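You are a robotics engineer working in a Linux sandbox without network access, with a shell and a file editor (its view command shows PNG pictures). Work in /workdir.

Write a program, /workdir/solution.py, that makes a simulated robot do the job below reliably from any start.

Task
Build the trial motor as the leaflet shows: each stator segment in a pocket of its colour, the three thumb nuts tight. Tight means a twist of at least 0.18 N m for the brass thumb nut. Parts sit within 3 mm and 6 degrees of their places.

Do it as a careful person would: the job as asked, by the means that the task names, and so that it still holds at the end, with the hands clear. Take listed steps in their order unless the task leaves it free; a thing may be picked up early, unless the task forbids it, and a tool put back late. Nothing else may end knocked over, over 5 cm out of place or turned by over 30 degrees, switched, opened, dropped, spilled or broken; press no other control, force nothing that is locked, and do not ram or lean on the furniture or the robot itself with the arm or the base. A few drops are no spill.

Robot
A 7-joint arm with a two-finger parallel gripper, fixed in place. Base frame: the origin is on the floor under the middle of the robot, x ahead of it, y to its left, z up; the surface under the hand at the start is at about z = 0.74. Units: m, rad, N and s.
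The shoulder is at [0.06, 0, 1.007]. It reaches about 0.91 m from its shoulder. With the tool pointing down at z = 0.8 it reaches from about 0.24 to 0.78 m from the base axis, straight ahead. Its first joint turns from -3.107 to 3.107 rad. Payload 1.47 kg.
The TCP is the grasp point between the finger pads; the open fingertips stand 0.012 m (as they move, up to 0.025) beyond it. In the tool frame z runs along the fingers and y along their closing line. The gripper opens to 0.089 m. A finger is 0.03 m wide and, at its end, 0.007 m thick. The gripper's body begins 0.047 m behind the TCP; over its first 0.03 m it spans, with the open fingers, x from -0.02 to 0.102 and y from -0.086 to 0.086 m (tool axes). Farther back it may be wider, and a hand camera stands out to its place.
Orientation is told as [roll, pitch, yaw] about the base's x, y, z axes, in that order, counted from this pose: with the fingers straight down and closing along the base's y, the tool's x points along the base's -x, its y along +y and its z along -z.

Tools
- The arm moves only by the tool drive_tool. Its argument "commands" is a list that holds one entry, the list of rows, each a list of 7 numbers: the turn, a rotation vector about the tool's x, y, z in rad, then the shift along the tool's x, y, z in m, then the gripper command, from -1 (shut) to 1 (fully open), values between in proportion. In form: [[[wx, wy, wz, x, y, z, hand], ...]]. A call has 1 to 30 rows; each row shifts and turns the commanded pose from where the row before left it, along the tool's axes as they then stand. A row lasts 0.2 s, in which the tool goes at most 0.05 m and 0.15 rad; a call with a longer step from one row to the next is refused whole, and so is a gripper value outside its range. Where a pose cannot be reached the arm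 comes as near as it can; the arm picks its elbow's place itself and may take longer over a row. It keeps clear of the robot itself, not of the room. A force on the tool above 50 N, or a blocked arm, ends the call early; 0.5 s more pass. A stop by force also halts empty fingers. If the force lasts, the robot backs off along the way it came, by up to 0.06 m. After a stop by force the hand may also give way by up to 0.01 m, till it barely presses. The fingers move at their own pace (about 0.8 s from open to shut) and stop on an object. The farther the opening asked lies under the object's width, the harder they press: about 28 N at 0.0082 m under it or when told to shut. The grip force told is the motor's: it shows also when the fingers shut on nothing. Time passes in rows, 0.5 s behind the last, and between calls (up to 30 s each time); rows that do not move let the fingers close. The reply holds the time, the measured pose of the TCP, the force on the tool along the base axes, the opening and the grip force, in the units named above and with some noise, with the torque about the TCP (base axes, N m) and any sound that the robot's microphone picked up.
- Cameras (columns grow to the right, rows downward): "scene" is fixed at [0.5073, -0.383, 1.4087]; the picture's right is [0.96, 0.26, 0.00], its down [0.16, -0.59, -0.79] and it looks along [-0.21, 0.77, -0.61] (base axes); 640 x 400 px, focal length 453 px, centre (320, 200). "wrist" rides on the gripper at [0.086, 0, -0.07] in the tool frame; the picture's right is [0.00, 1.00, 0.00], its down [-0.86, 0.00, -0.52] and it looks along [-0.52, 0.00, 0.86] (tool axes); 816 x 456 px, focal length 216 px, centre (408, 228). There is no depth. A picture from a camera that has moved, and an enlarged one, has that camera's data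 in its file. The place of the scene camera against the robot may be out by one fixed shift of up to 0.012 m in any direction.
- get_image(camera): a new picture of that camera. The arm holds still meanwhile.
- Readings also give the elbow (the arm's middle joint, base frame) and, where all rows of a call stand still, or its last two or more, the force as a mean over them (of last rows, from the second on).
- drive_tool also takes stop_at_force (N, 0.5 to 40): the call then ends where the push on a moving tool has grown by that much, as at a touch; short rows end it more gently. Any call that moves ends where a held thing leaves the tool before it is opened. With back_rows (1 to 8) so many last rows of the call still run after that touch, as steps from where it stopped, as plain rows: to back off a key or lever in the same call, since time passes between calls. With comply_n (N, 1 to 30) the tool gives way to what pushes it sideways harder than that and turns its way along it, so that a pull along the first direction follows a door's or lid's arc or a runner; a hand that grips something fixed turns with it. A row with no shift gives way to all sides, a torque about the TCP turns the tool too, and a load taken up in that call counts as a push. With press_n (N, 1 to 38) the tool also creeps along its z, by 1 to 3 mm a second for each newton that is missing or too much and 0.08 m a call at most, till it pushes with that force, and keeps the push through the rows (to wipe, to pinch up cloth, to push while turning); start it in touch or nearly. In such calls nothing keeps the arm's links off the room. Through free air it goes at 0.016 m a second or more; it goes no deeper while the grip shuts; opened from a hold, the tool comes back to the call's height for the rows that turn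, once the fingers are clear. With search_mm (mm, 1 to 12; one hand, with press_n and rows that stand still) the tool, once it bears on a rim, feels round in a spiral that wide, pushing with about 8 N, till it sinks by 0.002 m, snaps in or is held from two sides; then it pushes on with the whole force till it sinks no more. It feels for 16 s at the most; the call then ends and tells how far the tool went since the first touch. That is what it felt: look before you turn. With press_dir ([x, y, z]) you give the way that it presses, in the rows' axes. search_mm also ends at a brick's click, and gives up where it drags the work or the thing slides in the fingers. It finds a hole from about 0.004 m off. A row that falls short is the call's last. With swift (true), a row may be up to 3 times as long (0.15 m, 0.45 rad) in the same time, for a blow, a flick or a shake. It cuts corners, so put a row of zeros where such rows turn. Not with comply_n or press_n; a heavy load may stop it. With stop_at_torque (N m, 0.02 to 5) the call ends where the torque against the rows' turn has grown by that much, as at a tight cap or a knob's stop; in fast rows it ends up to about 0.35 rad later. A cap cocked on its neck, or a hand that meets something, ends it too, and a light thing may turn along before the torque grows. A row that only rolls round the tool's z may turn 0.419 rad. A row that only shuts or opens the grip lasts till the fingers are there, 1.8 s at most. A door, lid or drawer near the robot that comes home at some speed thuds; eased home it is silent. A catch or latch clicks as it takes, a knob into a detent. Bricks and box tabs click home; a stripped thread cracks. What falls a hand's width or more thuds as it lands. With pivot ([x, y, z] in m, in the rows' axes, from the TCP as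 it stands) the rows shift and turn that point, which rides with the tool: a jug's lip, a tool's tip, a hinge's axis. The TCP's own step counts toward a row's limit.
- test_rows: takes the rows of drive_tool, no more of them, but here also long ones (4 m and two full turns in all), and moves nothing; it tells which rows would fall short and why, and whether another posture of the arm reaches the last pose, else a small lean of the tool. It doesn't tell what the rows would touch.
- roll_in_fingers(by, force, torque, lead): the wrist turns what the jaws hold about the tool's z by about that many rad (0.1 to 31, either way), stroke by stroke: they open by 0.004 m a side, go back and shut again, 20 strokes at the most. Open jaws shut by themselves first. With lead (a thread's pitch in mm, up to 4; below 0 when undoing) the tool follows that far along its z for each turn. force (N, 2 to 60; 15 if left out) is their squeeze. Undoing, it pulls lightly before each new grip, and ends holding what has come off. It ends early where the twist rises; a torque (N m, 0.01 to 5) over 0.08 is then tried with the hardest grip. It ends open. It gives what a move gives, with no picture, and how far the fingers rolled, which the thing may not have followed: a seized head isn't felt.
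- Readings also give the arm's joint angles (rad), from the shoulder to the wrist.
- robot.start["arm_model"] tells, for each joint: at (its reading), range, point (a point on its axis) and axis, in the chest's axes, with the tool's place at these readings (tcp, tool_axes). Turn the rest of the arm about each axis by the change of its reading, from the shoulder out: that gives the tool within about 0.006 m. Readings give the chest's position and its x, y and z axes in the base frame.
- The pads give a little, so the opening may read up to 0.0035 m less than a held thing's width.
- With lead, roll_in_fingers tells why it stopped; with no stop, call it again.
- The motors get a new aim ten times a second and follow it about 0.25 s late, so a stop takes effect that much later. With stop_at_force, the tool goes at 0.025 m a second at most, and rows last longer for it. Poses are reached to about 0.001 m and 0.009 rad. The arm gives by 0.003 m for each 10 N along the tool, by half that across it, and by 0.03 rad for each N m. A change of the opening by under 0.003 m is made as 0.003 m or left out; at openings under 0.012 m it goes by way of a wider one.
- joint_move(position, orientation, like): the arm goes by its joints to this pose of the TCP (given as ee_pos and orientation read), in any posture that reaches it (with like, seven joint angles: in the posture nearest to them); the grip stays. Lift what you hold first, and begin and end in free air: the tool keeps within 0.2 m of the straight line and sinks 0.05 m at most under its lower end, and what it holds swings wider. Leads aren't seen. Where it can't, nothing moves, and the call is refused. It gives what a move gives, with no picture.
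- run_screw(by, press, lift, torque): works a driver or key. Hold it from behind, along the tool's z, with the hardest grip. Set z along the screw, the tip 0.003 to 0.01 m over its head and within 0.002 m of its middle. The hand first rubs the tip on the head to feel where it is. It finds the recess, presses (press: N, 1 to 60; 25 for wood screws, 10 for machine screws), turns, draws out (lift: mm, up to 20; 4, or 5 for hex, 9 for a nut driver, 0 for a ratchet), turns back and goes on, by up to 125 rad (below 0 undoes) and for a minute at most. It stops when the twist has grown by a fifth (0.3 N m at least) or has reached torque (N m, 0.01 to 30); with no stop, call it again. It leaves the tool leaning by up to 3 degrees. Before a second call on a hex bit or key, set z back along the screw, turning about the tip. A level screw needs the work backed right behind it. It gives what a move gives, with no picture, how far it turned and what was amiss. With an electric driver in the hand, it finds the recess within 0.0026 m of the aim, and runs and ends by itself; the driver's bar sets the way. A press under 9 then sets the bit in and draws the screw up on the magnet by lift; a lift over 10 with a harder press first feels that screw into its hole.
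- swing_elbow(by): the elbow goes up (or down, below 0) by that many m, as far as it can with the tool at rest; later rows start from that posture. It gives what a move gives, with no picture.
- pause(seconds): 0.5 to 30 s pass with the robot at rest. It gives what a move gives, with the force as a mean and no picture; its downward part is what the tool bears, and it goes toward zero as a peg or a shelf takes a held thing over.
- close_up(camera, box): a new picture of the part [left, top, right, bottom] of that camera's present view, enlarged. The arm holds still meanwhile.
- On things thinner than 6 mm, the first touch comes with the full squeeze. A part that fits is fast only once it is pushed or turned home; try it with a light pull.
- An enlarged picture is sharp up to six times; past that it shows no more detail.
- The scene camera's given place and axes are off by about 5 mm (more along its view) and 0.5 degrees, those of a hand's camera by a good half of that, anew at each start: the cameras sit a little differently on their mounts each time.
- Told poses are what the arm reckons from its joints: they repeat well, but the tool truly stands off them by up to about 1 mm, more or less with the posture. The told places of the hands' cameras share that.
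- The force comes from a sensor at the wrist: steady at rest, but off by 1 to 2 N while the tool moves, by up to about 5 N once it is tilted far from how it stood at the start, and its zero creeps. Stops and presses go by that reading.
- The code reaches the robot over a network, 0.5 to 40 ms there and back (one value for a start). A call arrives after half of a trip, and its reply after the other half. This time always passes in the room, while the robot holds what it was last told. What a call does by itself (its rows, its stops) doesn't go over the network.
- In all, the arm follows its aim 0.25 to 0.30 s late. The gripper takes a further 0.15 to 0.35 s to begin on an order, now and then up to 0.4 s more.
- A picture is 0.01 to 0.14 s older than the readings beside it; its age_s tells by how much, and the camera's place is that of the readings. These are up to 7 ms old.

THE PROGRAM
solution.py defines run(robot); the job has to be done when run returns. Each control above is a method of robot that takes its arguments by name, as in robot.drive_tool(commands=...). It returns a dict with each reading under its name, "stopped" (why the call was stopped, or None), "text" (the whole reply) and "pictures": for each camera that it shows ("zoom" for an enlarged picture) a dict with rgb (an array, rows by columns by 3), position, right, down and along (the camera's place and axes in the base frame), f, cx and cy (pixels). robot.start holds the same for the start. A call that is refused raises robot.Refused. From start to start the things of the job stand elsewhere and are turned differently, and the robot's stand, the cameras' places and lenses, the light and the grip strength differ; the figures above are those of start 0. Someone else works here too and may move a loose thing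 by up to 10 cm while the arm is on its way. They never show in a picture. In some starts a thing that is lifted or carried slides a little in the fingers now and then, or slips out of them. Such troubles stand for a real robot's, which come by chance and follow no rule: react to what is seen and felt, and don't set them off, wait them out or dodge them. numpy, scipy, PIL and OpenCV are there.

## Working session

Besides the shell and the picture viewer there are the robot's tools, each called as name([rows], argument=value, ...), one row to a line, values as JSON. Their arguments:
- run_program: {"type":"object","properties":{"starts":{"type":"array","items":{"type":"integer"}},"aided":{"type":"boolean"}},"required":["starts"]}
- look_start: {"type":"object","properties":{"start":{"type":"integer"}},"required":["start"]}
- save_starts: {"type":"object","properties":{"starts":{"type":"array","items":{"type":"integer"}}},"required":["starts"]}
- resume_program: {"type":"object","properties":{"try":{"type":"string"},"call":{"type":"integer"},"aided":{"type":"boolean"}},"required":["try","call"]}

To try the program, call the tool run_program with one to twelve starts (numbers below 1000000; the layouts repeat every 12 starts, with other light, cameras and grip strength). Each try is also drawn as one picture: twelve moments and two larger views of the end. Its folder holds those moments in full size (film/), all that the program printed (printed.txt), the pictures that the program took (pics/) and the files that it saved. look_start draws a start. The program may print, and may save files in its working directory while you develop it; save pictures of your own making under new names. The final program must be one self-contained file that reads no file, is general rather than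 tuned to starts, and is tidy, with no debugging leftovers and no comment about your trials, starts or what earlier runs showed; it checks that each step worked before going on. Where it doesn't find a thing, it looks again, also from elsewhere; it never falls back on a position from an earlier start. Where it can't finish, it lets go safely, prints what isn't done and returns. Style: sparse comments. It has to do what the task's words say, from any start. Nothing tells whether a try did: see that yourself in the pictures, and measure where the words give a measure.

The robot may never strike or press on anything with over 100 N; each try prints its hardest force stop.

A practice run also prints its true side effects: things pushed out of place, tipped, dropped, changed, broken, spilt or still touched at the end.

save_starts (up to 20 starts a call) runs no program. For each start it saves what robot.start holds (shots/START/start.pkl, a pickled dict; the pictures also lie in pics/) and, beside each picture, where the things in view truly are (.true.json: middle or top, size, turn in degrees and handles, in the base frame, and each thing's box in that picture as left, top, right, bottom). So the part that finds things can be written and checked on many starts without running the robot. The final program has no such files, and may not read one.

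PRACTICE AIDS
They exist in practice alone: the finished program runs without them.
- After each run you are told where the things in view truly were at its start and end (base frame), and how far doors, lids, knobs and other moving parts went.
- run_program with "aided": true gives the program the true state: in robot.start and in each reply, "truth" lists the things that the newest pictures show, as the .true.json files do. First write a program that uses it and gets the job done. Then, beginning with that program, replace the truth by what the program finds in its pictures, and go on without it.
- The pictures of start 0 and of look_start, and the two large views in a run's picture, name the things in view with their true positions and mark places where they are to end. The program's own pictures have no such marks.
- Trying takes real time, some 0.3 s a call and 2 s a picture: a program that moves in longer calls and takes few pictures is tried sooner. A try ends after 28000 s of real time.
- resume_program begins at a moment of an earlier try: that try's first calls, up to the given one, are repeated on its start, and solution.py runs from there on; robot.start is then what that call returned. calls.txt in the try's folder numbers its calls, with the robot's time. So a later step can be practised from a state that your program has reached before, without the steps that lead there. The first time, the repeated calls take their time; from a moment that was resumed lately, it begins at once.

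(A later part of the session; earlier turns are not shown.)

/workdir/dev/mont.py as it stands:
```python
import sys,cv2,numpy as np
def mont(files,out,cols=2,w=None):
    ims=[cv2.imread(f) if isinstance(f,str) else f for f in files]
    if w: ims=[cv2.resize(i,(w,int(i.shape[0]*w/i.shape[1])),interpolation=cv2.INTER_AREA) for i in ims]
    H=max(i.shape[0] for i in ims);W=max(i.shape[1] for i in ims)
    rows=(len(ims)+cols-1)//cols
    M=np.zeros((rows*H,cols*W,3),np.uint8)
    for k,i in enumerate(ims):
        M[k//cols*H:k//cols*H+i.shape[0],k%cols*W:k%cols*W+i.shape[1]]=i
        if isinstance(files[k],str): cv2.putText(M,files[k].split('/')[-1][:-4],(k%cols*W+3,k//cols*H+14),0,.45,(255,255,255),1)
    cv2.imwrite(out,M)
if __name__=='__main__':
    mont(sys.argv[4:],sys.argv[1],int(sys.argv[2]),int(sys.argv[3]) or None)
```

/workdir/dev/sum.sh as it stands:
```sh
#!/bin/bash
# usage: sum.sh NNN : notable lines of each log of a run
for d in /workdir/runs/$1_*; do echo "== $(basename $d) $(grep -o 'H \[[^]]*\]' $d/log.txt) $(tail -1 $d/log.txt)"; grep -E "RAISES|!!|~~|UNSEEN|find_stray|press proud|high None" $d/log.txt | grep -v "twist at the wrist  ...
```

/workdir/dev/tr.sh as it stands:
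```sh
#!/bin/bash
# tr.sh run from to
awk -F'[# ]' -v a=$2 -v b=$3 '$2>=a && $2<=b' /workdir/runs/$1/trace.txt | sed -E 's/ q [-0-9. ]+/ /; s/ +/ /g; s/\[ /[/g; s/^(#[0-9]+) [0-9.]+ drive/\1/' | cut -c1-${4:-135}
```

run_program(starts=[1033,1034,1035,1036,1037,1038,1039,1040,1041,1042,1043,1044])

```text
start 1033: the program ran to its end; ended at 1554 s after 643 calls; force stops 0; side effects: none; picture: runs/050_start1033/film.png
truly, at the start (base frame, m): trial motor housing middle [0.535, 0.15, 0.794], turned -90.0 degrees; red stator segment middle [0.42, 0.212, 0.762], turned -99.0 degrees; yellow stator segment middle [0.383, 0.305, 0.762], turned -13.0 degrees; blue stator segment middle [0.502, 0.421, 0.762], turned -105.0 degrees; red stator segment middle [0.569, 0.39, 0.762], turned 73.0 degrees; yellow stator segment middle [0.426, 0.424, 0.762], turned -61.0 degrees; blue stator segment middle [0.607, 0.588, 0.762], turned 0.0 degrees; red stator segment middle [0.411, 0.585, 0.762], turned -130.0 degrees; yellow stator segment middle [0.461, 0.318, 0.762], turned -121.0 degrees; blue stator segment middle [0.653, 0.437, 0.762], turned 59.0 degrees; motor bearing middle [0.645, 0.244, 0.748], turned 135.0 degrees; motor bearing middle [0.339, 0.195, 0.748], turned 38.0 degrees; magnet rotor middle [0.811, -0.165, 0.799], turned -84.0 degrees; terminal ring middle [0.392, 0.06, 0.749], turned 0.0 degrees; three-armed end shield middle [0.58, -0.021, 0.749], turned -162.0 degrees; white spacer middle [0.648, -0.147, 0.748], turned 160.0 degrees
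truly, at the end (base frame, m): trial motor housing middle [0.535, 0.15, 0.794], turned -90.0 degrees; red stator segment middle [0.575, 0.15, 0.792], turned -90.0 degrees; yellow stator segment middle [0.542, 0.11, 0.792], turned -170.0 degrees; blue stator segment middle [0.566, 0.124, 0.792], turned -130.0 degrees; red stator segment middle [0.514, 0.185, 0.792], turned 30.0 degrees; blue stator segment middle [0.496, 0.136, 0.792], turned 109.0 degrees; red stator segment middle [0.515, 0.115, 0.792], turned 150.0 degrees; yellow stator segment middle [0.498, 0.163, 0.792], turned 70.0 degrees; blue stator segment middle [0.542, 0.19, 0.792], turned -11.0 degrees; motor bearing middle [0.536, 0.15, 0.852], turned 134.0 degrees; magnet rotor middle [0.536, 0.15, 0.819], turned -45.0 degrees; terminal ring middle [0.542, 0.16, 0.822], turned 30.0 degrees; three-armed end shield middle [0.541, 0.139, 0.843], turned -90.0 degrees; white spacer middle [0.524, 0.084, 0.826], turned 21.0 degrees; brass thumb nut middle [0.598, 0.173, 0.848], turned 99.0 degrees; brass thumb nut middle [0.484, 0.193, 0.848], turned 135.0 degrees
Trying again, as the blue has left the fingers.
Trying again, as the nut has left the fingers.
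The motor is built, and its nuts are tight.

start 1034: the program ran to its end; ended at 1472 s after 598 calls; force stops 0; side effects: none; picture: runs/050_start1034/film.png
truly, at the start (base frame, m): trial motor housing middle [0.535, 0.1, 0.794], turned -90.0 degrees; red stator segment middle [0.366, 0.419, 0.762], turned 145.0 degrees; yellow stator segment middle [0.513, -0.013, 0.762], turned -9.0 degrees; blue stator segment middle [0.616, 0.497, 0.762], turned 85.0 degrees; red stator segment middle [0.671, 0.002, 0.762], turned 11.0 degrees; yellow stator segment middle [0.571, 0.215, 0.762], turned -71.0 degrees; blue stator segment middle [0.73, 0.344, 0.762], turned 114.0 degrees; red stator segment middle [0.691, 0.253, 0.762], turned 108.0 degrees; yellow stator segment middle [0.645, 0.155, 0.762], turned -159.0 degrees; blue stator segment middle [0.47, 0.323, 0.762], turned -43.0 degrees; motor bearing middle [0.464, 0.391, 0.748], turned -99.0 degrees; motor bearing middle [0.673, 0.068, 0.748], turned 46.0 degrees; magnet rotor middle [0.605, -0.379, 0.799], turned -174.0 degrees; terminal ring middle [0.394, -0.2, 0.749], turned 33.0 degrees; three-armed end shield middle [0.573, -0.133, 0.749], turned -92.0 degrees; white spacer middle [0.333, 0.032, 0.748], turned 121.0 degrees
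truly, at the end (base frame, m): trial motor housing middle [0.535, 0.1, 0.794], turned -90.0 degrees; red stator segment middle [0.515, 0.065, 0.792], turned 150.0 degrees; yellow stator segment middle [0.496, 0.114, 0.792], turned 70.0 degrees; blue stator segment middle [0.542, 0.14, 0.792], turned -10.0 degrees; red stator segment middle [0.515, 0.135, 0.792], turned 30.0 degrees; yellow stator segment middle [0.567, 0.126, 0.792], turned -50.0 degrees; blue stator segment middle [0.497, 0.086, 0.792], turned 110.0 degrees; red stator segment middle [0.576, 0.1, 0.792], turned -91.0 degrees; yellow stator segment middle [0.542, 0.06, 0.792], turned -170.0 degrees; blue stator segment middle [0.566, 0.073, 0.792], turned -130.0 degrees; motor bearing middle [0.536, 0.1, 0.852], turned -135.0 degrees; magnet rotor middle [0.536, 0.1, 0.819], turned -129.0 degrees; terminal ring middle [0.541, 0.111, 0.822], turned 30.0 degrees; three-armed end shield middle [0.542, 0.088, 0.843], turned -90.0 degrees; white spacer middle [0.524, 0.034, 0.826], turned 135.0 degrees; brass thumb nut middle [0.598, 0.123, 0.848], turned -63.0 degrees
The motor is built, and its nuts are tight.

start 1035: the program ran to its end; ended at 1456 s after 607 calls; force stops 0; side effects: none; picture: runs/050_start1035/film.png
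truly, at the start (base frame, m): trial motor housing middle [0.343, 0.414, 0.794], turned -45.0 degrees; red stator segment middle [0.237, 0.575, 0.762], turned -95.0 degrees; yellow stator segment middle [0.164, 0.405, 0.762], turned 5.0 degrees; blue stator segment middle [0.303, 0.651, 0.762], turned -120.0 degrees; red stator segment middle [0.015, 0.536, 0.762], turned -1.0 degrees; yellow stator segment middle [0.161, 0.664, 0.762], turned -103.0 degrees; blue stator segment middle [0.101, 0.598, 0.762], turned 105.0 degrees; red stator segment middle [0.049, 0.678, 0.762], turned 76.0 degrees; yellow stator segment middle [0.422, 0.539, 0.762], turned 176.0 degrees; blue stator segment middle [0.196, 0.719, 0.762], turned -165.0 degrees; motor bearing middle [0.37, 0.571, 0.748], turned -39.0 degrees; motor bearing middle [0.223, 0.275, 0.748], turned 78.0 degrees; magnet rotor middle [0.542, 0.034, 0.799], turned -17.0 degrees; terminal ring middle [0.448, 0.214, 0.749], turned 51.0 degrees; three-armed end shield middle [0.542, 0.337, 0.749], turned -137.0 degrees; white spacer middle [0.601, 0.132, 0.748], turned 35.0 degrees
truly, at the end (base frame, m): trial motor housing middle [0.343, 0.414, 0.794], turned -45.0 degrees; red stator segment middle [0.353, 0.375, 0.792], turned -165.0 degrees; yellow stator segment middle [0.347, 0.454, 0.792], turned -5.0 degrees; blue stator segment middle [0.384, 0.417, 0.792], turned -85.0 degrees; red stator segment middle [0.372, 0.442, 0.792], turned -45.0 degrees; yellow stator segment middle [0.306, 0.397, 0.792], turned 115.0 degrees; blue stator segment middle [0.32, 0.447, 0.792], turned 35.0 degrees; red stator segment middle [0.304, 0.424, 0.792], turned 75.0 degrees; yellow stator segment middle [0.377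, 0.391, 0.792], turned -125.0 degrees; blue stator segment middle [0.326, 0.376, 0.792], turned 155.0 degrees; motor bearing middle [0.343, 0.414, 0.853], turned 42.0 degrees; magnet rotor middle [0.343, 0.414, 0.819], turned 2.0 degrees; terminal ring middle [0.34, 0.425, 0.822], turned 75.0 degrees; three-armed end shield middle [0.334, 0.404, 0.843], turned -165.0 degrees; white spacer middle [0.381, 0.359, 0.826], turned 68.0 degrees; brass thumb nut middle [0.371, 0.474, 0.848], turned -167.0 degrees
Trying again, as the blue has left the fingers.
Trying again, as the spacer is not between the fingers.
Trying again, as the nut has slid in the fingers.
The motor is built, and its nuts are tight.

start 1036: the program ran to its end; ended at 1582 s after 655 calls; force stops 0; side effects: none; picture: runs/050_start1036/film.png
truly, at the start (base frame, m): trial motor housing middle [0.484, 0.343, 0.794], turned -45.0 degrees; red stator segment middle [0.339, 0.413, 0.762], turned -72.0 degrees; yellow stator segment middle [0.213, 0.519, 0.762], turned -130.0 degrees; blue stator segment middle [0.324, 0.263, 0.762], turned -44.0 degrees; red stator segment middle [0.603, 0.466, 0.762], turned -136.0 degrees; yellow stator segment middle [0.193, 0.459, 0.762], turned -129.0 degrees; blue stator segment middle [0.103, 0.446, 0.762], turned 134.0 degrees; red stator segment middle [0.368, 0.565, 0.762], turned -141.0 degrees; yellow stator segment middle [0.489, 0.516, 0.762], turned 56.0 degrees; blue stator segment middle [0.324, 0.609, 0.762], turned 2.0 degrees; motor bearing middle [0.569, 0.418, 0.748], turned -106.0 degrees; motor bearing middle [0.386, 0.46, 0.748], turned 59.0 degrees; magnet rotor middle [0.874, 0.324, 0.799], turned -164.0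 degrees; terminal ring middle [0.542, 0.129, 0.749], turned -55.0 degrees; three-armed end shield middle [0.704, 0.262, 0.749], turned -62.0 degrees; white spacer middle [0.724, -0.041, 0.748], turned -99.0 degrees
truly, at the end (base frame, m): trial motor housing middle [0.484, 0.343, 0.794], turned -45.0 degrees; red stator segment middle [0.514, 0.372, 0.792], turned -45.0 degrees; yellow stator segment middle [0.517, 0.32, 0.792], turned -125.0 degrees; blue stator segment middle [0.524, 0.347, 0.792], turned -85.0 degrees; red stator segment middle [0.446, 0.353, 0.792], turned 75.0 degrees; yellow stator segment middle [0.447, 0.326, 0.792], turned 115.0 degrees; blue stator segment middle [0.467, 0.306, 0.792], turned 156.0 degrees; red stator segment middle [0.495, 0.303, 0.792], turned -165.0 degrees; yellow stator segment middle [0.488, 0.383, 0.792], turned -5.0 degrees; blue stator segment middle [0.461, 0.376, 0.792], turned 35.0 degrees; motor bearing middle [0.485, 0.343, 0.852], turned -106.0 degrees; magnet rotor middle [0.485, 0.343, 0.819], turned -135.0 degrees; terminal ring middle [0.497, 0.34, 0.822], turned -45.0 degrees; three-armed end shield middle [0.497, 0.34, 0.843], turned -45.0 degrees; white spacer middle [0.523, 0.289, 0.826], turned -67.0 degrees; brass thumb nut middle [0.418, 0.337, 0.848], turned -163.0 degrees
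Trying again, as the nut has left the fingers.
Trying again, as the nut has left the fingers.
The motor is built, and its nuts are tight.

start 1037: the program ran to its end; ended at 1750 s after 728 calls; force stops 0; side effects: none; picture: runs/050_start1037/film.png
truly, at the start (base frame, m): trial motor housing middle [0.449, 0.449, 0.794], turned -45.0 degrees; red stator segment middle [0.292, 0.51, 0.762], turned 128.0 degrees; yellow stator segment middle [0.173, 0.702, 0.762], turned 10.0 degrees; blue stator segment middle [0.401, 0.794, 0.762], turned 98.0 degrees; red stator segment middle [0.106, 0.622, 0.762], turned 162.0 degrees; yellow stator segment middle [0.337, 0.619, 0.762], turned 100.0 degrees; blue stator segment middle [0.476, 0.64, 0.762], turned -105.0 degrees; red stator segment middle [0.35, 0.386, 0.762], turned 20.0 degrees; yellow stator segment middle [0.324, 0.722, 0.762], turned 125.0 degrees; blue stator segment middle [0.126, 0.536, 0.762], turned -103.0 degrees; motor bearing middle [0.253, 0.399, 0.748], turned 95.0 degrees; motor bearing middle [0.361, 0.291, 0.748], turned -135.0 degrees; magnet rotor middle [0.853, 0.196, 0.764], turned -125.0 degrees; terminal ring middle [0.555, 0.22, 0.749], turned 35.0 degrees; three-armed end shield middle [0.708, 0.354, 0.749], turned 36.0 degrees; white spacer middle [0.651, 0.143, 0.748], turned -12.0 degrees
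truly, at the end (base frame, m): trial motor housing middle [0.449, 0.449, 0.794], turned -45.0 degrees; red stator segment middle [0.478, 0.479, 0.792], turned -45.0 degrees; yellow stator segment middle [0.453, 0.49, 0.792], turned -5.0 degrees; blue stator segment middle [0.425, 0.483, 0.792], turned 35.0 degrees; red stator segment middle [0.459, 0.41, 0.792], turned -165.0 degrees; yellow stator segment middle [0.412, 0.432, 0.792], turned 116.0 degrees; blue stator segment middle [0.432, 0.412, 0.792], turned 155.0 degrees; red stator segment middle [0.409, 0.46, 0.792], turned 75.0 degrees; yellow stator segment middle [0.483, 0.425, 0.792], turned -124.0 degrees; blue stator segment middle [0.49, 0.453, 0.792], turned -85.0 degrees; motor bearing middle [0.45, 0.45, 0.852], turned 75.0 degrees; magnet rotor middle [0.45, 0.45, 0.819], turned -24.0 degrees; terminal ring middle [0.446, 0.461, 0.822], turned 75.0 degrees; three-armed end shield middle [0.446, 0.462, 0.843], turned 75.0 degrees; white spacer middle [0.382, 0.443, 0.826], turned 28.0 degrees; white spacer middle [0.487, 0.394, 0.826], turned -77.0 degrees
The motor is built, and its nuts are tight.

start 1038: the program ran to its end; ended at 1635 s after 676 calls; force stops 0; side effects: none; picture: runs/050_start1038/film.png
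truly, at the start (base frame, m): trial motor housing middle [0.378, 0.449, 0.794], turned -45.0 degrees; red stator segment middle [0.221, 0.427, 0.762], turned -35.0 degrees; yellow stator segment middle [0.294, 0.251, 0.762], turned -129.0 degrees; blue stator segment middle [0.015, 0.661, 0.762], turned -30.0 degrees; red stator segment middle [0.333, 0.675, 0.762], turned 76.0 degrees; yellow stator segment middle [0.175, 0.39, 0.762], turned -96.0 degrees; blue stator segment middle [0.445, 0.589, 0.762], turned 31.0 degrees; red stator segment middle [0.16, 0.811, 0.762], turned 131.0 degrees; yellow stator segment middle [0.258, 0.725, 0.762], turned 5.0 degrees; blue stator segment middle [0.484, 0.542, 0.762], turned -9.0 degrees; motor bearing middle [0.281, 0.346, 0.748], turned -173.0 degrees; motor bearing middle [0.16, 0.53, 0.748], turned 113.0 degrees; magnet rotor middle [0.788, 0.199, 0.764], turned -119.0 degrees; terminal ring middle [0.431, 0.208, 0.749], turned -177.0 degrees; three-armed end shield middle [0.573, 0.37, 0.749], turned -73.0 degrees; white spacer middle [0.724, 0.355, 0.748], turned -71.0 degrees
truly, at the end (base frame, m): trial motor housing middle [0.378, 0.449, 0.794], turned -45.0 degrees; red stator segment middle [0.407, 0.479, 0.792], turned -45.0 degrees; yellow stator segment middle [0.382, 0.49, 0.792], turned -5.0 degrees; blue stator segment middle [0.418, 0.453, 0.792], turned -85.0 degrees; red stator segment middle [0.339, 0.459, 0.792], turned 75.0 degrees; yellow stator segment middle [0.411, 0.426, 0.792], turned -125.0 degrees; blue stator segment middle [0.355, 0.483, 0.792], turned 35.0 degrees; red stator segment middle [0.389, 0.41, 0.792], turned -166.0 degrees; yellow stator segment middle [0.341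, 0.432, 0.792], turned 115.0 degrees; blue stator segment middle [0.361, 0.412, 0.792], turned 155.0 degrees; motor bearing middle [0.379, 0.45, 0.852], turned 93.0 degrees; magnet rotor middle [0.379, 0.449, 0.819], turned -137.0 degrees; terminal ring middle [0.369, 0.441, 0.822], turned -165.0 degrees; three-armed end shield middle [0.391, 0.446, 0.843], turned -45.0 degrees; white spacer middle [0.417, 0.394, 0.826], turned -61.0 degrees; brass thumb nut middle [0.311, 0.443, 0.848], turned 158.0 degrees
The motor is built, and its nuts are tight.

start 1039: the program ran to its end; ended at 1498 s after 600 calls; force stops 0; side effects: none; picture: runs/050_start1039/film.png
truly, at the start (base frame, m): trial motor housing middle [0.414, 0.414, 0.794], turned -45.0 degrees; red stator segment middle [0.238, 0.634, 0.762], turned 121.0 degrees; yellow stator segment middle [0.321, 0.57, 0.762], turned 26.0 degrees; blue stator segment middle [0.502, 0.554, 0.762], turned -83.0 degrees; red stator segment middle [0.313, 0.287, 0.762], turned -131.0 degrees; yellow stator segment middle [0.433, 0.667, 0.762], turned 62.0 degrees; blue stator segment middle [0.137, 0.629, 0.762], turned 50.0 degrees; red stator segment middle [0.281, 0.382, 0.762], turned 45.0 degrees; yellow stator segment middle [0.027, 0.658, 0.762], turned 42.0 degrees; blue stator segment middle [0.184, 0.516, 0.762], turned 130.0 degrees; motor bearing middle [0.035, 0.563, 0.748], turned 45.0 degrees; motor bearing middle [0.574, 0.285, 0.748], turned 141.0 degrees; magnet rotor middle [0.69, 0.284, 0.799], turned -120.0 degrees; terminal ring middle [0.47, 0.207, 0.749], turned -30.0 degrees; three-armed end shield middle [0.606, 0.422, 0.749], turned -113.0 degrees; white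 spacer middle [0.645, 0.137, 0.748], turned 85.0 degrees
truly, at the end (base frame, m): trial motor housing middle [0.414, 0.414, 0.794], turned -45.0 degrees; red stator segment middle [0.442, 0.442, 0.792], turned -45.0 degrees; blue stator segment middle [0.454, 0.417, 0.792], turned -85.0 degrees; red stator segment middle [0.424, 0.374, 0.792], turned -164.0 degrees; yellow stator segment middle [0.447, 0.39, 0.792], turned -125.0 degrees; blue stator segment middle [0.39, 0.447, 0.792], turned 35.0 degrees; red stator segment middle [0.374, 0.424, 0.792], turned 75.0 degrees; yellow stator segment middle [0.417, 0.454, 0.792], turned -5.0 degrees; motor bearing middle [0.413, 0.414, 0.852], turned 148.0 degrees; magnet rotor middle [0.414, 0.414, 0.819], turned -113.0 degrees; terminal ring middle [0.425, 0.411, 0.822], turned -45.0 degrees; three-armed end shield middle [0.404, 0.405, 0.843], turned -165.0 degrees; white spacer middle [0.452, 0.358, 0.826], turned 49.0 degrees; brass thumb nut middle [0.347, 0.408, 0.848], turned 151.0 degrees; brass thumb nut middle [0.452, 0.359, 0.848], turned 86.0 degrees; brass thumb nut middle [0.442, 0.474, 0.848], turned -148.0 degrees
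The motor is built, and its nuts are tight.

start 1040: the program ran to its end; ended at 1720 s after 707 calls; force stops 1, the hardest at 50 N; side effects: none; picture: runs/050_start1040/film.png
truly, at the start (base frame, m): trial motor housing middle [0.535, 0.15, 0.794], turned -90.0 degrees; red stator segment middle [0.39, 0.239, 0.762], turned -167.0 degrees; yellow stator segment middle [0.393, 0.515, 0.762], turned -66.0 degrees; blue stator segment middle [0.7, 0.512, 0.762], turned -126.0 degrees; red stator segment middle [0.398, 0.361, 0.762], turned 118.0 degrees; yellow stator segment middle [0.412, 0.447, 0.762], turned 129.0 degrees; blue stator segment middle [0.329, 0.266, 0.762], turned -111.0 degrees; red stator segment middle [0.507, 0.294, 0.762], turned -22.0 degrees; yellow stator segment middle [0.615, 0.443, 0.762], turned 127.0 degrees; blue stator segment middle [0.601, 0.292, 0.762], turned -130.0 degrees; motor bearing middle [0.69, 0.344, 0.748], turned -75.0 degrees; motor bearing middle [0.578, 0.366, 0.748], turned 47.0 degrees; magnet rotor middle [0.367, 0.046, 0.799], turned 28.0 degrees; terminal ring middle [0.463, -0.117, 0.749], turned 2.0 degrees; three-armed end shield middle [0.643, -0.043, 0.749], turned -118.0 degrees; white spacer middle [0.538, -0.227, 0.748], turned -30.0 degrees
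truly, at the end (base frame, m): trial motor housing middle [0.535, 0.15, 0.794], turned -90.0 degrees; red stator segment middle [0.515, 0.186, 0.792], turned 31.0 degrees; yellow stator segment middle [0.542, 0.11, 0.792], turned -170.0 degrees; blue stator segment middle [0.542, 0.19, 0.792], turned -10.0 degrees; red stator segment middle [0.514, 0.115, 0.792], turned 150.0 degrees; yellow stator segment middle [0.497, 0.164, 0.792], turned 70.0 degrees; blue stator segment middle [0.497, 0.136, 0.792], turned 110.0 degrees; red stator segment middle [0.576, 0.15, 0.792], turned -90.0 degrees; blue stator segment middle [0.567, 0.124, 0.792], turned -130.0 degrees; motor bearing middle [0.536, 0.15, 0.852], turned -86.0 degrees; magnet rotor middle [0.535, 0.15, 0.819], turned 44.0 degrees; terminal ring middle [0.541, 0.161, 0.822], turned 30.0 degrees; three-armed end shield middle [0.541, 0.138, 0.843], turned -90.0 degrees; white spacer middle [0.599, 0.173, 0.826], turned -131.0 degrees; white spacer middle [0.523, 0.084, 0.826], turned 59.0 degrees; brass thumb nut middle [0.523, 0.084, 0.848], turned 175.0 degrees
Trying again, as the red has left the fingers.
Trying again, as the fingers met something on the way to the red.
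Trying again, as the fingers met something on the way to the red.
Trying again, as the red is not between the fingers.
Trying again, as the yellow has left the fingers.
Trying again, as the yellow is not between the fingers.
Trying again, as the nut has left the fingers.
The motor is built, and its nuts are tight.

start 1041: the program ran to its end; ended at 1676 s after 680 calls; force stops 0; side effects: none; picture: runs/050_start1041/film.png
truly, at the start (base frame, m): trial motor housing middle [0.449, 0.308, 0.794], turned -45.0 degrees; red stator segment middle [0.539, 0.501, 0.762], turned -23.0 degrees; yellow stator segment middle [0.202, 0.599, 0.762], turned 13.0 degrees; blue stator segment middle [0.313, 0.519, 0.762], turned 129.0 degrees; red stator segment middle [0.581, 0.423, 0.762], turned 39.0 degrees; yellow stator segment middle [0.242, 0.504, 0.762], turned 30.0 degrees; blue stator segment middle [0.124, 0.418, 0.762], turned -175.0 degrees; red stator segment middle [0.119, 0.577, 0.762], turned 20.0 degrees; yellow stator segment middle [0.392, 0.448, 0.762], turned -146.0 degrees; blue stator segment middle [0.194, 0.341, 0.762], turned 38.0 degrees; motor bearing middle [0.151, 0.507, 0.748], turned 105.0 degrees; motor bearing middle [0.341, 0.206, 0.748], turned 152.0 degrees; magnet rotor middle [0.64, -0.07, 0.799], turned 6.0 degrees; terminal ring middle [0.474, 0.077, 0.749], turned -10.0 degrees; three-armed end shield middle [0.658, 0.209, 0.749], turned -29.0 degrees; white spacer middle [0.709, 0.092, 0.748], turned 141.0 degrees
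truly, at the end (base frame, m): trial motor housing middle [0.449, 0.308, 0.794], turned -45.0 degrees; red stator segment middle [0.478, 0.336, 0.792], turned -45.0 degrees; blue stator segment middle [0.432, 0.27, 0.792], turned 155.0 degrees; red stator segment middle [0.459, 0.269, 0.792], turned -165.0 degrees; yellow stator segment middle [0.412, 0.291, 0.792], turned 115.0 degrees; blue stator segment middle [0.426, 0.341, 0.792], turned 36.0 degrees; red stator segment middle [0.409, 0.318, 0.792], turned 76.0 degrees; yellow stator segment middle [0.483, 0.284, 0.792], turned -125.0 degrees; blue stator segment middle [0.49, 0.312, 0.792], turned -85.0 degrees; motor bearing middle [0.449, 0.309, 0.852], turned 160.0 degrees; magnet rotor middle [0.449, 0.308, 0.819], turned 50.0 degrees; terminal ring middle [0.447, 0.319, 0.822], turned 75.0 degrees; three-armed end shield middle [0.462, 0.304, 0.843], turned -45.0 degrees; brass thumb nut middle [0.487, 0.253, 0.848], turned 10.0 degrees; brass thumb nut middle [0.477, 0.368, 0.848], turned 60.0 degrees; brass thumb nut middle [0.382, 0.302, 0.848], turned 53.0 degrees
Trying again, as the ring has slid in the fingers.
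Trying again, as the ring is not between the fingers.
The motor is built, and its nuts are tight.

start 1042: the program ran to its end; ended at 1476 s after 596 calls; force stops 0; side effects: none; picture: runs/050_start1042/film.png
truly, at the start (base frame, m): trial motor housing middle [0.449, 0.449, 0.794], turned -45.0 degrees; red stator segment middle [0.232, 0.708, 0.762], turned 140.0 degrees; yellow stator segment middle [0.178, 0.624, 0.762], turned -15.0 degrees; blue stator segment middle [0.306, 0.516, 0.762], turned -53.0 degrees; red stator segment middle [0.374, 0.553, 0.762], turned 150.0 degrees; yellow stator segment middle [0.158, 0.792, 0.762], turned -141.0 degrees; blue stator segment middle [0.564, 0.513, 0.762], turned -120.0 degrees; red stator segment middle [0.067, 0.689, 0.762], turned -83.0 degrees; yellow stator segment middle [0.438, 0.611, 0.762], turned -70.0 degrees; blue stator segment middle [0.262, 0.598, 0.762], turned -66.0 degrees; motor bearing middle [0.14, 0.501, 0.748], turned 81.0 degrees; motor bearing middle [0.263, 0.381, 0.748], turned -53.0 degrees; magnet rotor middle [0.83, 0.162, 0.799], turned -123.0 degrees; terminal ring middle [0.531, 0.247, 0.749], turned -137.0 degrees; three-armed end shield middle [0.644, 0.393, 0.749], turned -42.0 degrees; white spacer middle [0.735, -0.012, 0.748], turned 59.0 degrees
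truly, at the end (base frame, m): trial motor housing middle [0.449, 0.449, 0.794], turned -45.0 degrees; red stator segment middle [0.41, 0.46, 0.792], turned 75.0 degrees; yellow stator segment middle [0.452, 0.489, 0.792], turned -5.0 degrees; blue stator segment middle [0.432, 0.412, 0.792], turned 156.0 degrees; red stator segment middle [0.46, 0.409, 0.792], turned -165.0 degrees; yellow stator segment middle [0.412, 0.432, 0.792], turned 116.0 degrees; blue stator segment middle [0.426, 0.482, 0.792], turned 35.0 degrees; red stator segment middle [0.478, 0.479, 0.792], turned -45.0 degrees; yellow stator segment middle [0.482, 0.425, 0.792], turned -125.0 degrees; blue stator segment middle [0.49, 0.452, 0.792], turned -85.0 degrees; motor bearing middle [0.449, 0.449, 0.852], turned 42.0 degrees; magnet rotor middle [0.449, 0.449, 0.819], turned -106.0 degrees; terminal ring middle [0.44, 0.44, 0.822], turned -166.0 degrees; three-armed end shield middle [0.461, 0.445, 0.843], turned -44.0 degrees; white spacer middle [0.487, 0.395, 0.826], turned 87.0 degrees; brass thumb nut middle [0.382, 0.443, 0.848], turned 24.0 degrees
The motor is built, and its nuts are tight.

start 1043: the program ran to its end; ended at 1442 s after 596 calls; force stops 0; side effects: none; picture: runs/050_start1043/film.png
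truly, at the start (base frame, m): trial motor housing middle [0.414, 0.414, 0.794], turned -45.0 degrees; red stator segment middle [0.247, 0.491, 0.762], turned 47.0 degrees; yellow stator segment middle [0.285, 0.691, 0.762], turned 11.0 degrees; blue stator segment middle [0.373, 0.692, 0.762], turned 157.0 degrees; red stator segment middle [0.122, 0.695, 0.762], turned -52.0 degrees; yellow stator segment middle [0.497, 0.496, 0.762], turned -33.0 degrees; blue stator segment middle [0.192, 0.414, 0.762], turned 89.0 degrees; red stator segment middle [0.337, 0.555, 0.762], turned -137.0 degrees; yellow stator segment middle [0.13, 0.54, 0.762], turned -91.0 degrees; blue stator segment middle [0.427, 0.602, 0.762], turned -24.0 degrees; motor bearing middle [0.117, 0.469, 0.748], turned -120.0 degrees; motor bearing middle [0.323, 0.635, 0.748], turned -67.0 degrees; magnet rotor middle [0.797, 0.163, 0.799], turned 37.0 degrees; terminal ring middle [0.423, 0.241, 0.749], turned 138.0 degrees; three-armed end shield middle [0.598, 0.351, 0.749], turned 120.0 degrees; white spacer middle [0.491, 0.064, 0.748], turned 36.0 degrees
truly, at the end (base frame, m): trial motor housing middle [0.414, 0.414, 0.794], turned -45.0 degrees; red stator segment middle [0.374, 0.424, 0.792], turned 75.0 degrees; yellow stator segment middle [0.378, 0.397, 0.792], turned 115.0 degrees; blue stator segment middle [0.396, 0.377, 0.792], turned 154.0 degrees; red stator segment middle [0.442, 0.442, 0.792], turned -44.0 degrees; yellow stator segment middle [0.417, 0.454, 0.792], turned -5.0 degrees; blue stator segment middle [0.39, 0.448, 0.792], turned 35.0 degrees; red stator segment middle [0.424, 0.374, 0.792], turned -165.0 degrees; yellow stator segment middle [0.447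, 0.391, 0.792], turned -125.0 degrees; blue stator segment middle [0.453, 0.417, 0.792], turned -85.0 degrees; motor bearing middle [0.414, 0.414, 0.852], turned -91.0 degrees; magnet rotor middle [0.414, 0.414, 0.819], turned 61.0 degrees; terminal ring middle [0.405, 0.406, 0.822], turned -165.0 degrees; three-armed end shield middle [0.412, 0.427, 0.843], turned 75.0 degrees; white spacer middle [0.453, 0.359, 0.826], turned 69.0 degrees; brass thumb nut middle [0.347, 0.408, 0.848], turned 17.0 degrees
The motor is built, and its nuts are tight.

start 1044: the program ran to its end; ended at 1925 s after 817 calls; force stops 0; side effects: none; picture: runs/050_start1044/film.png
truly, at the start (base frame, m): trial motor housing middle [0.308, 0.449, 0.794], turned -45.0 degrees; red stator segment middle [0.45, 0.518, 0.762], turned -33.0 degrees; yellow stator segment middle [0.125, 0.451, 0.762], turned -56.0 degrees; blue stator segment middle [0.125, 0.668, 0.762], turned -125.0 degrees; red stator segment middle [0.214, 0.609, 0.762], turned -87.0 degrees; yellow stator segment middle [0.214, 0.704, 0.762], turned -6.0 degrees; blue stator segment middle [-0.052, 0.567, 0.762], turned -65.0 degrees; red stator segment middle [0.091, 0.533, 0.762], turned 35.0 degrees; yellow stator segment middle [0.347, 0.639, 0.762], turned -59.0 degrees; blue stator segment middle [0.052, 0.685, 0.762], turned -120.0 degrees; motor bearing middle [0.02, 0.504, 0.748], turned 162.0 degrees; motor bearing middle [0.237, 0.367, 0.748], turned 118.0 degrees; magnet rotor middle [0.629, 0.214, 0.799], turned 55.0 degrees; terminal ring middle [0.337, 0.265, 0.749], turned 153.0 degrees; three-armed end shield middle [0.506, 0.388, 0.749], turned 25.0 degrees; white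 spacer middle [0.463, 0.162, 0.748], turned 165.0 degrees
truly, at the end (base frame, m): trial motor housing middle [0.308, 0.449, 0.794], turned -45.0 degrees; red stator segment middle [0.268, 0.459, 0.792], turned 75.0 degrees; yellow stator segment middle [0.311, 0.49, 0.792], turned -5.0 degrees; blue stator segment middle [0.291, 0.413, 0.792], turned 155.0 degrees; red stator segment middle [0.318, 0.409, 0.792], turned -165.0 degrees; yellow stator segment middle [0.271, 0.432, 0.792], turned 115.0 degrees; blue stator segment middle [0.349, 0.452, 0.792], turned -85.0 degrees; red stator segment middle [0.337, 0.478, 0.792], turned -45.0 degrees; yellow stator segment middle [0.341, 0.425, 0.792], turned -125.0 degrees; blue stator segment middle [0.285, 0.482, 0.792], turned 35.0 degrees; motor bearing middle [0.307, 0.45, 0.852], turned 151.0 degrees; magnet rotor middle [0.307, 0.449, 0.819], turned 78.0 degrees; terminal ring middle [0.299, 0.441, 0.822], turned -165.0 degrees; three-armed end shield middle [0.305, 0.462, 0.843], turned 75.0 degrees; white spacer middle [0.346, 0.395, 0.826], turned -74.0 degrees; white spacer middle [0.24, 0.443, 0.826], turned -29.0 degrees
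Trying again, as the bearing has left the fingers.
Trying again, as the bearing has left the fingers.
Trying again, as the bearing has left the fingers.
Trying again, as the bearing has left the fingers.
Trying again, as the yellow has left the fingers.
Trying again, as the blue has left the fingers.
Trying again, as the rotor does not sit right.
Trying again, as the table is not felt where it should be.
Trying again, as the table is not felt where it should be.
Trying again, as the table is not felt where it should be.
Trying again, as the nut has left the fingers.
The motor is built, and its nuts are tight.
```

```bash
cd /workdir; cp -r src dev/old/src11; dev/sum.sh 050 150 10 | grep -A12 "1040\|1041\|1044" | head -60
```

```text
== 050_start1040 H [534.  150.4 739.8] cpu 84
#146 t260 find_stray [436.1 218.9 723.7] size [46.4 50.2 53.4] 
#150 t273 take RAISES the fingers met something on the way to the red [441.3 220.  799.6] w52.1
#161 t295 find_stray [438.3 220.8 724.5] size [47.3 52.3 54.6] 
#166 t309 take RAISES the fingers met something on the way to the red [445.3 219.3 800.8] w53.2
#176 t330 find_stray [438.9 219.1 726.5] size [46.6 51.6 54.1] 
   !! #181 drive_tool stopped in row 1: the force on the tool passed its limit at 50 N (the readings are from after the stop); the c
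#182 t344 take RAISES the red is not between the fingers [443.  225.6 805.4] w62.7
#193 t370 find_stray [431.2 212.8 727.1] size [44.2 45.9 53.7] 
#270 t534 find_stray [481.9 297.2 748.3] size [35.3 53.5 49.5] 
#275 t548 take RAISES the yellow is not between the fingers [485.  300.6 794.5] w75.6
== 050_start1041 H [448.3 308.1 739.9] cpu 57
#98 t179 inspect red 0.14 high None 
#331 t578 measure_load UNSEEN 0.08>0.13 d[0. 0. 0.] r[0. 0. 0.] w55.2 
#370 t649 find_stray [449.5 309.  804.6] size [128.9 133.9  26.5] 
#376 t668 take RAISES the ring is not between the fingers [409.6 326.5 836.9] w44.0
#376 t668 approach RAISES the ring is not between the fingers [409.6 326.5 836.9] w44.0
#389 t693 find_stray [448.5 307.7 801.8] size [128.8 134.   23.5] 
== 050_start1042 H [448.7 449.7 739.9] cpu 43
== 050_start1043 H [413.8 414.1 739.5] cpu 41
#212 t369 inspect yellow 0.16 high None 
== 050_start1044 H [306.8 448.8 739.5] cpu 88
#53 t120 find_stray [166.8 491.9 728. ] size [30.5 35.5 35.7] 
#76 t171 inspect bearing 0.18 high None 
#82 t180 find_stray [250.7 512.8 744.4] size [20.3 33.2 33.3] 
#97 t208 find_stray [249.5 516.4 742.9] size [35.5 34.5 35.5] 
#483 t892 inspect rotor 0.26 high None 
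#492 t907 press proud -5.4
#502 t929 find_stray [305.5 443.7 716.5] size [ 48.1  50.  118.6] 
#512 t957 put_down RAISES the table is not felt where it should be [140.3 653.6 842.9] w11.5
#517 t970 put_down RAISES the table is not felt where it should be [116.4 455.  829.9] w11.5
#521 t983 put_down RAISES the table is not felt where it should be [164.  370.2 818.2] w11.5
```

```bash
cd /workdir; grep -n -B22 -A22 "rotor does not sit" runs/050_start1044/log.txt | cut -c1-170; grep -n -B14 -A10 "!! .*force\|!! .*50" runs/050_start1040/log.txt | cut -c1-190 | head -60
```

```text
36-#139 t243 notice rot96(365,46) blu96(328,266) blu81(599,291) bea94(688,343) spa68(353,-2) | 17
37-#142 t253 notice yel95(614,442) blu95(328,266) blu84(600,291) bea94(689,343) | 17
38-   fit area 288 start [438.  218.4 766.8] tilt 162
39-#146 t260 find_stray [436.1 218.9 723.7] size [46.4 50.2 53.4] 
40-#150 t273 take RAISES the fingers met something on the way to the red [441.3 220.  799.6] w52.1
41-#153 t277 notice rot96(365,46) blu85(327,265) blu80(599,291) bea93(688,343) | 17
42-#156 t287 notice blu95(328,266) yel92(613,441) blu85(600,291) yel69(411,445) bea95(689,343) | 17
43-   fit area 292 start [438.  218.4 766.8] tilt 22
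44-#161 t295 find_stray [438.3 220.8 724.5] size [47.3 52.3 54.6] 
45-#166 t309 take RAISES the fingers met something on the way to the red [445.3 219.3 800.8] w53.2
46-#169 t313 notice rot95(365,46) blu98(327,265) blu81(599,291) bea94(688,343) | 17
47-#172 t323 notice yel95(614,441) blu94(328,265) blu81(600,291) bea95(689,343) | 17
48-   fit area 290 start [438.  218.4 766.8] tilt 21
49-#176 t330 find_stray [438.9 219.1 726.5] size [46.6 51.6 54.1] 
50:   !! #181 drive_tool stopped in row 1: the force on the tool passed its limit at 50 N (the readings are from after the stop); the c
51-#182 t344 take RAISES the red is not between the fingers [443.  225.6 805.4] w62.7
52-#185 t349 notice yel95(613,441) blu92(328,265) blu85(600,291) bea94(689,343) | 17
53-#188 t358 notice rot96(366,46) blu89(328,265) blu81(600,291) bea91(689,343) | 17
54-   fit area 295 start [434.  210.4 770.8] tilt 18
55-#193 t370 find_stray [431.2 212.8 727.1] size [44.2 45.9 53.7] 
56-#201 t392 take w31.1 F[ 0.3  0.2 -1.7] q[-0.3  0.1 -2.2]
57-#206 t404 put_down red/-1/100(432,311) q[-0.2  0.1 -2.2]
58-#206 ---- red
59-#208 t407 notice blu92(328,266) red/3/79(418,316) | 18
60-   joint_move #211 [ 1.  -0.  -0.2  1.9 -0.   1.3  1.2]
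```

```bash
cd /workdir; awk '/---- rotor/{f=1} f{print} /---- ring/{exit}' runs/050_start1044/log.txt | cut -c1-170; dev/tr.sh 050_start1044 478 512 | cut -c1-170
```

```text
#469 ---- rotor
#471 t868 notice rot92(627,214) nut89(583,150) nut88(514,151) spa76(614,98) | 10
#471 t868 approach rot92(627,214) lean 0.00 tw -1.5 cost 0.0 open 28 suits 1 rights () 
#476 t878 take w12.0 F[-1.3  0.3 -4.6] q[-0.3  0.2 -1.6]
#478 t882 measure_load  1.00>1.00 d[-0.3 -0.1  0.3] r[ 0.  -0.1 -0. ] w12.0 
#480 t889 foot 20.2 F[-0.4  0.7 -0.1]
#483 t892 inspect rotor 0.26 high None 
#489 t904 push left -3.5 w0.0
#492 t907 press proud -5.4
#494 t910 notice shi80(497,376) rin100(348,264) | 10
#497 t918 notice  | 10
   fit area 559 start [306.8 448.8 830.5] tilt 176
#502 t929 find_stray [305.5 443.7 716.5] size [ 48.1  50.  118.6] 
#508 t944 take w11.5 F[ 0.1  1.7 -4.1] q[-0.3  0.1 -0.6]
#512 t957 put_down RAISES the table is not felt where it should be [140.3 653.6 842.9] w11.5
#517 t970 put_down RAISES the table is not felt where it should be [116.4 455.  829.9] w11.5
#521 t983 put_down RAISES the table is not felt where it should be [164.  370.2 818.2] w11.5
#527 t1000 put_down rot/-1/100(223,320) q[-0.2 -0.1 -0.4]
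#527 ---- rotor
#529 t1003 notice rot64(223,317) | 11
#529 t1003 approach rot64(223,317) lean 0.00 tw -0.5 cost 0.0 open 28 suits 1 rights () 
#534 t1014 take w12.0 F[-1.3  0.9 -4.6] q[-0.3 -0.1 -0.4]
#536 t1016 measure_load  0.63>0.99 d[-2.6 -0.6  6.4] r[ 0.1  2.1 -0. ] w11.5 
#539 t1024 foot 19.8 F[-0.8  0.9 -4.7]
#542 t1027 inspect rotor 0.90 high -1.2 
#546 ---- ring
#479 2 [306. 449.3 931.5] [-0.3 0.1 -30. ] F [-1.3 0.7 -4.1] T [-11. -20. -1.] w12.0 g28 
#480 25 [305.4 449.2 869.6] [-0.2 -0.1 -30. ] F [-0.4 0.7 -0.1] T [-6. -25. -1.] w12.0 g28 
#481 1 [305.5 449.2 869.6] [-0.2 0. -30. ] F [-1.6 0.9 0.9] T [-13. -23. -1.] w33.6 g0 
#482 5 [305.6 448.6 939.2] [-0.2 0. -30. ] F [-1.4 0.8 0.6] T [-11. -21. -3.] w33.6 g0 
#484 1 [305.6 448.6 939.2] [-0.2 0. -30. ] F [-1.4 0.8 0.6] T [-11. -23. -2.] w0.0 g23 
#485 6 [307. 448.8 960.7] [0. 0. -30.] F [-1.3 0.7 0.5] T [-11. -20. -1.] w0.0 g23 
#486 26 [307.1 449.2 898.5] [0. 0. -30.] F [-1.3 0.8 1.2] T [-13. -17. -1.] w0.0 g23 stopped in row 26: the force on the tool changed b
#487 1 [306.4 448.7 898.2] [0.1 0. -30. ] F [-1.9 -0.2 4.5] T [-18. -18. -2.] w0.0 g23 
#488 1 [305.6 447.8 893.5] [-0.1 0. -30. ] F [-1.2 0.9 0.7] T [-12. -19. -2.] w0.0 g23 
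#489 1 [306.9 449. 893.5] [0. 0. -30.] F [-1.4 0.6 0.9] T [-10. -20. -1.] w0.0 g22 
#490 2 [306.8 449. 899. ] [0. 0. -30.] F [-0.9 0.4 0.5] T [-5. -14. -2.] w0.0 g22 
#491 1 [306.7 448.9 896.6] [0. 0. -30.] F [-1.2 0.7 0.5] T [-11. -16. -2.] w0.0 g22 
#492 4 [306.6 448.4 957.1] [0. 0. -30.] F [-1.3 0.8 0.7] T [-11. -20. -2.] w0.0 g23 
#493 7 [350.4 424.2 939.2] [0. -0.1 -28.6] F [-1.2 0.6 0.6] T [-9. -19. -1.] w88.8 g0 
#495 30 [262.8 472.8 939.5] [0. 0.1 151.3] F [-1.4 0.5 0.5] T [-7. -22. -2.] w88.8 g0 
#496 1 [262.8 472.8 939.5] [0. 0.1 151.3] F [-1.5 0.6 0.5] T [-8. -23. -1.] w88.8 g0 
#498 29 [305.6 355.7 953.2] [0.1 11.4 -49.9] F [-1.5 0.8 0.9] T [-15. -24. -3.] w88.8 g0 
#499 2 [306.6 356.7 954. ] [0.1 11.4 -49.9] F [-1.2 0.6 0.7] T [-12. -18. -3.] w88.8 g0 
#501 10 [398.4 433.5 953.9] [0.1 11.4 -49.9] F [-1.3 0.8 1. ] T [-14. -21. -2.] w88.8 g0 
#503 13 [305.7 441.9 890.5] [-0.1 -0.1 -90.2] F [-1.4 0.6 0.7] T [-8. -21. -1.] w33.1 g0 
#504 2 [305.3 442. 868.8] [-0.1 -0.1 -90.1] F [-1.3 0.9 0.7] T [-14. -19. -2.] w33.1 g0 
#505 12 [305.8 442.3 841.5] [-0.1 -0.1 -90.1] F [-0.9 0.6 1. ] T [-10. -12. -2.] w33.1 g0 stopped in row 12: the force on the tool chan
#506 1 [305.8 442.3 841.5] [-0.1 -0.1 -90.1] F [-1. 0.6 0.7] T [-11. -13. -2.] w33.1 g0 
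#507 1 [306.9 442.3 842.3] [0.1 0. -90.2] F [1.2 0.9 2.5] T [-6. -29. -4.] w11.5 g28 
#508 6 [305.3 441.9 868.8] [0. 0. -90.1] F [0.1 1.7 -4.1] T [-5. -22. -2.] w11.5 g28 
#509 17 [140.6 653.5 916.3] [0.3 0.1 -67.1] F [-1. 0.6 -4.9] T [-9. -16. -2.] w11.5 g28 
#510 2 [139.5 654.8 914.9] [-0.2 0.2 -67.1] F [-1.1 0.5 -4.5] T [-9. -17. -2.] w11.5 g28 
#511 2 [140.4 653.7 915.4] [0.2 0. -66.6] F [-1.3 0.8 -5.1] T [-14. -19. -2.] w11.5 g28 
#512 29 [140.3 653.6 842.9] [0.2 0. -66.6] F [-1.2 0.9 -4.3] T [-13. -18. -2.] w11.5 g28 
```

```bash
cd /workdir; dev/tr.sh 050_start1040 146 201 | cut -c1-170 | grep -v "^#1[5-7][1-4] \|^#18[3-9]"; ls runs/050_start1044/pics | wc -l; cat dev/lib.py
```

```text
#147 30 [440.9 220.2 834.1] [0. 0. -49.9] F [0.1 0. 0.1] T [1. 3. 0.] w52.1 g0 
#148 2 [441. 220. 832.3] [0. 0. -50.] F [0.1 0. 0.1] T [0. 3. 0.] w52.1 g0 
#149 2 [440.7 219.7 810.2] [0. 0. -50.] F [0.1 0.2 0.1] T [-3. 2. 0.] w52.1 g0 
#150 17 [441.3 220. 799.6] [-0.1 0. -50. ] F [-0.3 -0.3 1.1] T [-2. 6. 0.] w52.1 g0 stopped in row 7: the force on the tool changed by 
#155 1 [410.5 262.4 940.1] [-0.3 0. 120.5] F [0.2 -0.1 0.2] T [2. 4. 0.] w88.8 g0 
#157 10 [536.7 241.9 953.2] [0. 11.3 128.5] F [0.1 -0.4 0.5] T [7. 4. 0.] w88.8 g0 
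#158 2 [536.4 243. 954.2] [0.2 11.8 129.1] F [0.3 -0.3 0.3] T [6. 6. 0.] w88.8 g0 
#160 10 [442.9 167.6 954.1] [0. 11.3 129.1] F [0.3 -0.5 0.4] T [10. 7. 0.] w88.8 g0 
#165 2 [444.9 219.4 811.9] [-0.1 0.1 -50. ] F [0.2 0. 0. ] T [1. 3. 0.] w52.9 g0 
#166 14 [445.3 219.3 800.8] [-0.2 0.2 -50. ] F [0.1 -0.2 0.9] T [-2. 7. 1.] w53.2 g0 stopped in row 8: the force on the tool changed by
#167 8 [444.4 218.9 929.5] [-0.1 0.1 -50. ] F [0. 0.2 0. ] T [-2. 1. 0.] w52.9 g0 
#168 7 [462.9 178. 939.4] [0. 0.1 -59.6] F [0.2 0.1 0. ] T [0. 4. 0.] w88.8 g0 
#170 30 [412.8 264. 939.4] [0. 0.1 120.3] F [0.2 0. 0.1] T [0. 4. 0.] w88.8 g0 
#175 10 [442.8 167.8 953.7] [-0.3 11.4 128.7] F [0.3 -0.4 0.4] T [8. 6. 0.] w88.8 g0 
#177 14 [440.6 224.6 834.1] [-0.1 -0.3 90.1] F [0.2 0.2 0.2] T [-2. 4. 0.] w62.7 g0 
#178 2 [440.8 224.2 812. ] [-0.1 -0.3 90.1] F [0.2 0.1 0.1] T [0. 3. 0.] w62.7 g0 
#179 14 [441.5 224.3 795.6] [0. -0.3 90.1] F [-0.3 0. 1.1] T [-1. 8. 0.] w63.3 g1 stopped in row 10: the force on the tool changed by a
#180 1 [441. 224.2 801.2] [-0.1 -0.3 90.1] F [0.1 0.1 0.2] T [0. 3. 0.] w62.7 g0 
#181 1 [443.1 225.7 805.4] [0.3 -0.1 90. ] F [0.2 0.1 0.1] T [-1. 4. 0.] w0.0 g21 stopped in row 1: the force on the tool passed its li
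#182 1 [443. 225.6 805.4] [0.3 -0.1 90. ] F [0.2 0.2 0.1] T [-2. 4. 0.] w62.7 g0 
#190 1 [536.2 242.9 953.8] [-0.2 11.6 128.9] F [0.3 -0.3 0.4] T [7. 6. -1.] w88.8 g0 
#192 10 [442.8 168. 953.8] [-0.1 11.6 128.9] F [0.3 -0.4 0.6] T [9. 7. 0.] w88.8 g0 
#194 30 [440.3 208.5 844.7] [0.1 -0.7 -40.4] F [0.2 -0.2 0.1] T [5. 3. -1.] w62.7 g0 
#195 5 [440.2 210.7 834.8] [0. -0.1 -29.9] F [0.1 0.1 0.3] T [0. 3. -1.] w62.7 g0 
#196 2 [440.3 209.9 812.2] [0. -0.1 -29.8] F [0.1 0.1 0.2] T [0. 2. -1.] w62.7 g0 
#197 2 [440.7 211.2 813.5] [0. -0.1 -30.4] F [0.2 0. 0.3] T [2. 3. 0.] w62.7 g0 
#198 2 [439.8 210.8 812.3] [0. -0.1 -29.9] F [0.3 0.1 0.3] T [1. 5. 0.] w62.7 g0 
#199 17 [440.8 211.5 771.8] [0.3 -0.2 -29.8] F [-0.2 0.1 4.1] T [13. -2. 1.] w63.3 g1 
#200 1 [443.2 212.4 776.3] [0.1 0. -29.6] F [0.7 0.5 11.2] T [-17. 34. 2.] w40.0 g27 
#201 9 [439.9 210.4 811.9] [-0.1 0. -29.6] F [0.3 0.2 -1.7] T [-4. 0. -1.] w31.1 g24 
334
import glob, json, pickle, sys, time
SRC=''.join(open(f).read() for f in sorted(glob.glob('/workdir/src/[a-z]_*.py')))
open('/tmp/alllib.py','w').write(SRC)
exec(compile(SRC,'/tmp/alllib.py','exec'))
np.set_printoptions(suppress=True,precision=2,linewidth=170)
def load(f):
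    d=json.load(open(f[:-4]+'.json')); d={k:(np.array(v) if isinstance(v,list) else v) for k,v in d.items()}
    d['rgb']=cv2.imread(f)[...,::-1].copy(); return d
def overlay(view,items,scale=1,label=True):
    im=cv2.resize(np.clip(view.img[...,2::-1],0,255).astype(np.uint8),None,fx=scale,fy=scale,interpolation=cv2.INTER_CUBIC)
    for it in items:
        outline,pose,text=(it.kind.outline,it.pose,'%s %.2f'%(it.kind.name,it.score)) if isinstance(it,Part) else it
        rows,P,uv,n=view.place(outline,pose)
        for u,s in zip((uv+.5)*scale-.5,view.shows(P)):
            if abs(u).max()<9999: cv2.circle(im,(int(round(u[0])),int(round(u[1]))),0 if scale<2 else 1,(255,255,0) if s else (255,0,255),-1)
        u=view.project(pose.p)*scale
        if label and abs(u).max()<9999: cv2.putText(im,text,(int(u[0])-20,int(u[1])+25),0,.42,(255,255,255),1)
    return im
from mont import mont
def truth(s): return json.load(open(f'/workdir/shots/{s%12}/pics/000_scene.true.json'))['things']
CAL0=np.load('/workdir/dev/cal_0.npy')
def views_of(run,cal=CAL0): return {int(f.split('/')[-1][:3]):View(load(f),cal[:6],cal[10:13]) for f in sorted(glob.glob(f'/workdir/runs/{run}/pics/*zoom.png'))}
def circle(views,pose,c,r,z,mix=ANY,about=0,half=np.pi,side=None,reaches=(1.5,1,.6,.4),fix=None):
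    x=np.array([c[0],c[1],z,r],float)
    for reach in reaches:
        def ol(eye,x=x):
            ab,hf=(about,half) if side is None else (bearing_of(side*(eye-np.r_[x[:2],0]*MM)),1.5)
            rows=arc(x[3],x[2],mix,60,ab,hf); rows[:,:2]+=x[:2]*MM; return rows
        E=[(v,e) for v in views for e in [v.edges(ol,pose,reach*MM)] if e and len(e[0])>3]
        D=[unit((e[0]-np.r_[x[:2],0]*MM)*FLAT) for v,e in E]
        def f(y): return np.concatenate([((e[1]-v.project(pose((d*y[3]+y[:3])*MM)))*e[2]).sum(1) for (v,e),d in zip(E,D)]+[(y-x)*(.05 if fix is None else np.array(fix)*100+.05)])
        s=least_squares(f,x,loss='cauchy',f_scale=.5); x=s.x
    return 'r_c %.2f ang %.2f z %.2f r %.2f  inl %d/%d'%(norm(x[:2]),np.degrees(bearing_of(x)),x[2],x[3],(abs(s.fun)<.8).sum(),60*len(views))
import re
def cal(run):
    return np.array(json.loads(re.search(r'CAL=(\[.*\])',open(f'/workdir/runs/{run}/log.txt').read()).group(1)))
def sweep_views(run,n=8,first=0):
    c=cal(run); fs=sorted(glob.glob(f'/workdir/runs/{run}/pics/*zoom.png'),key=lambda f:int(f.split('/')[-1].split('_')[0]))[first:first+n]
    return [View(load(f),c[:6],c[10:13]) for f in fs]
def crop(view,p,half=60,scale=3,items=()):
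    im=overlay(view,items,scale,False); u=((view.project(np.array(p))+.5)*scale).astype(int); h=half*scale
    im=cv2.copyMakeBorder(im,h,h,h,h,cv2.BORDER_CONSTANT); u=np.clip(u,0,view.size*scale)
    return im[u[1]:u[1]+2*h,u[0]:u[0]+2*h]
def grid(ims,cols,out='/workdir/v/a.png'):
    ims=list(ims)+[np.zeros_like(ims[0])]*(-len(ims)%cols)
    cv2.imwrite(out,np.vstack([np.hstack(ims[i:i+cols]) for i in range(0,len(ims),cols)]))
def pics(run): return sorted(glob.glob(f'/workdir/runs/{run}/pics/*zoom.png'),key=lambda f:int(f.split('/')[-1].split('_')[0]))
def pic_at(run,call,c=None):
    calls=[l.split() for l in open(f'/workdir/runs/{run}/calls.txt')]
    k=sum(1 for x in calls if x[0].isdigit() and int(x[0])>call and x[-1]=='close_up')
    c=cal(run) if c is None else c; return View(load(pics(run)[-k-1]),c[:6],c[10:13])
```

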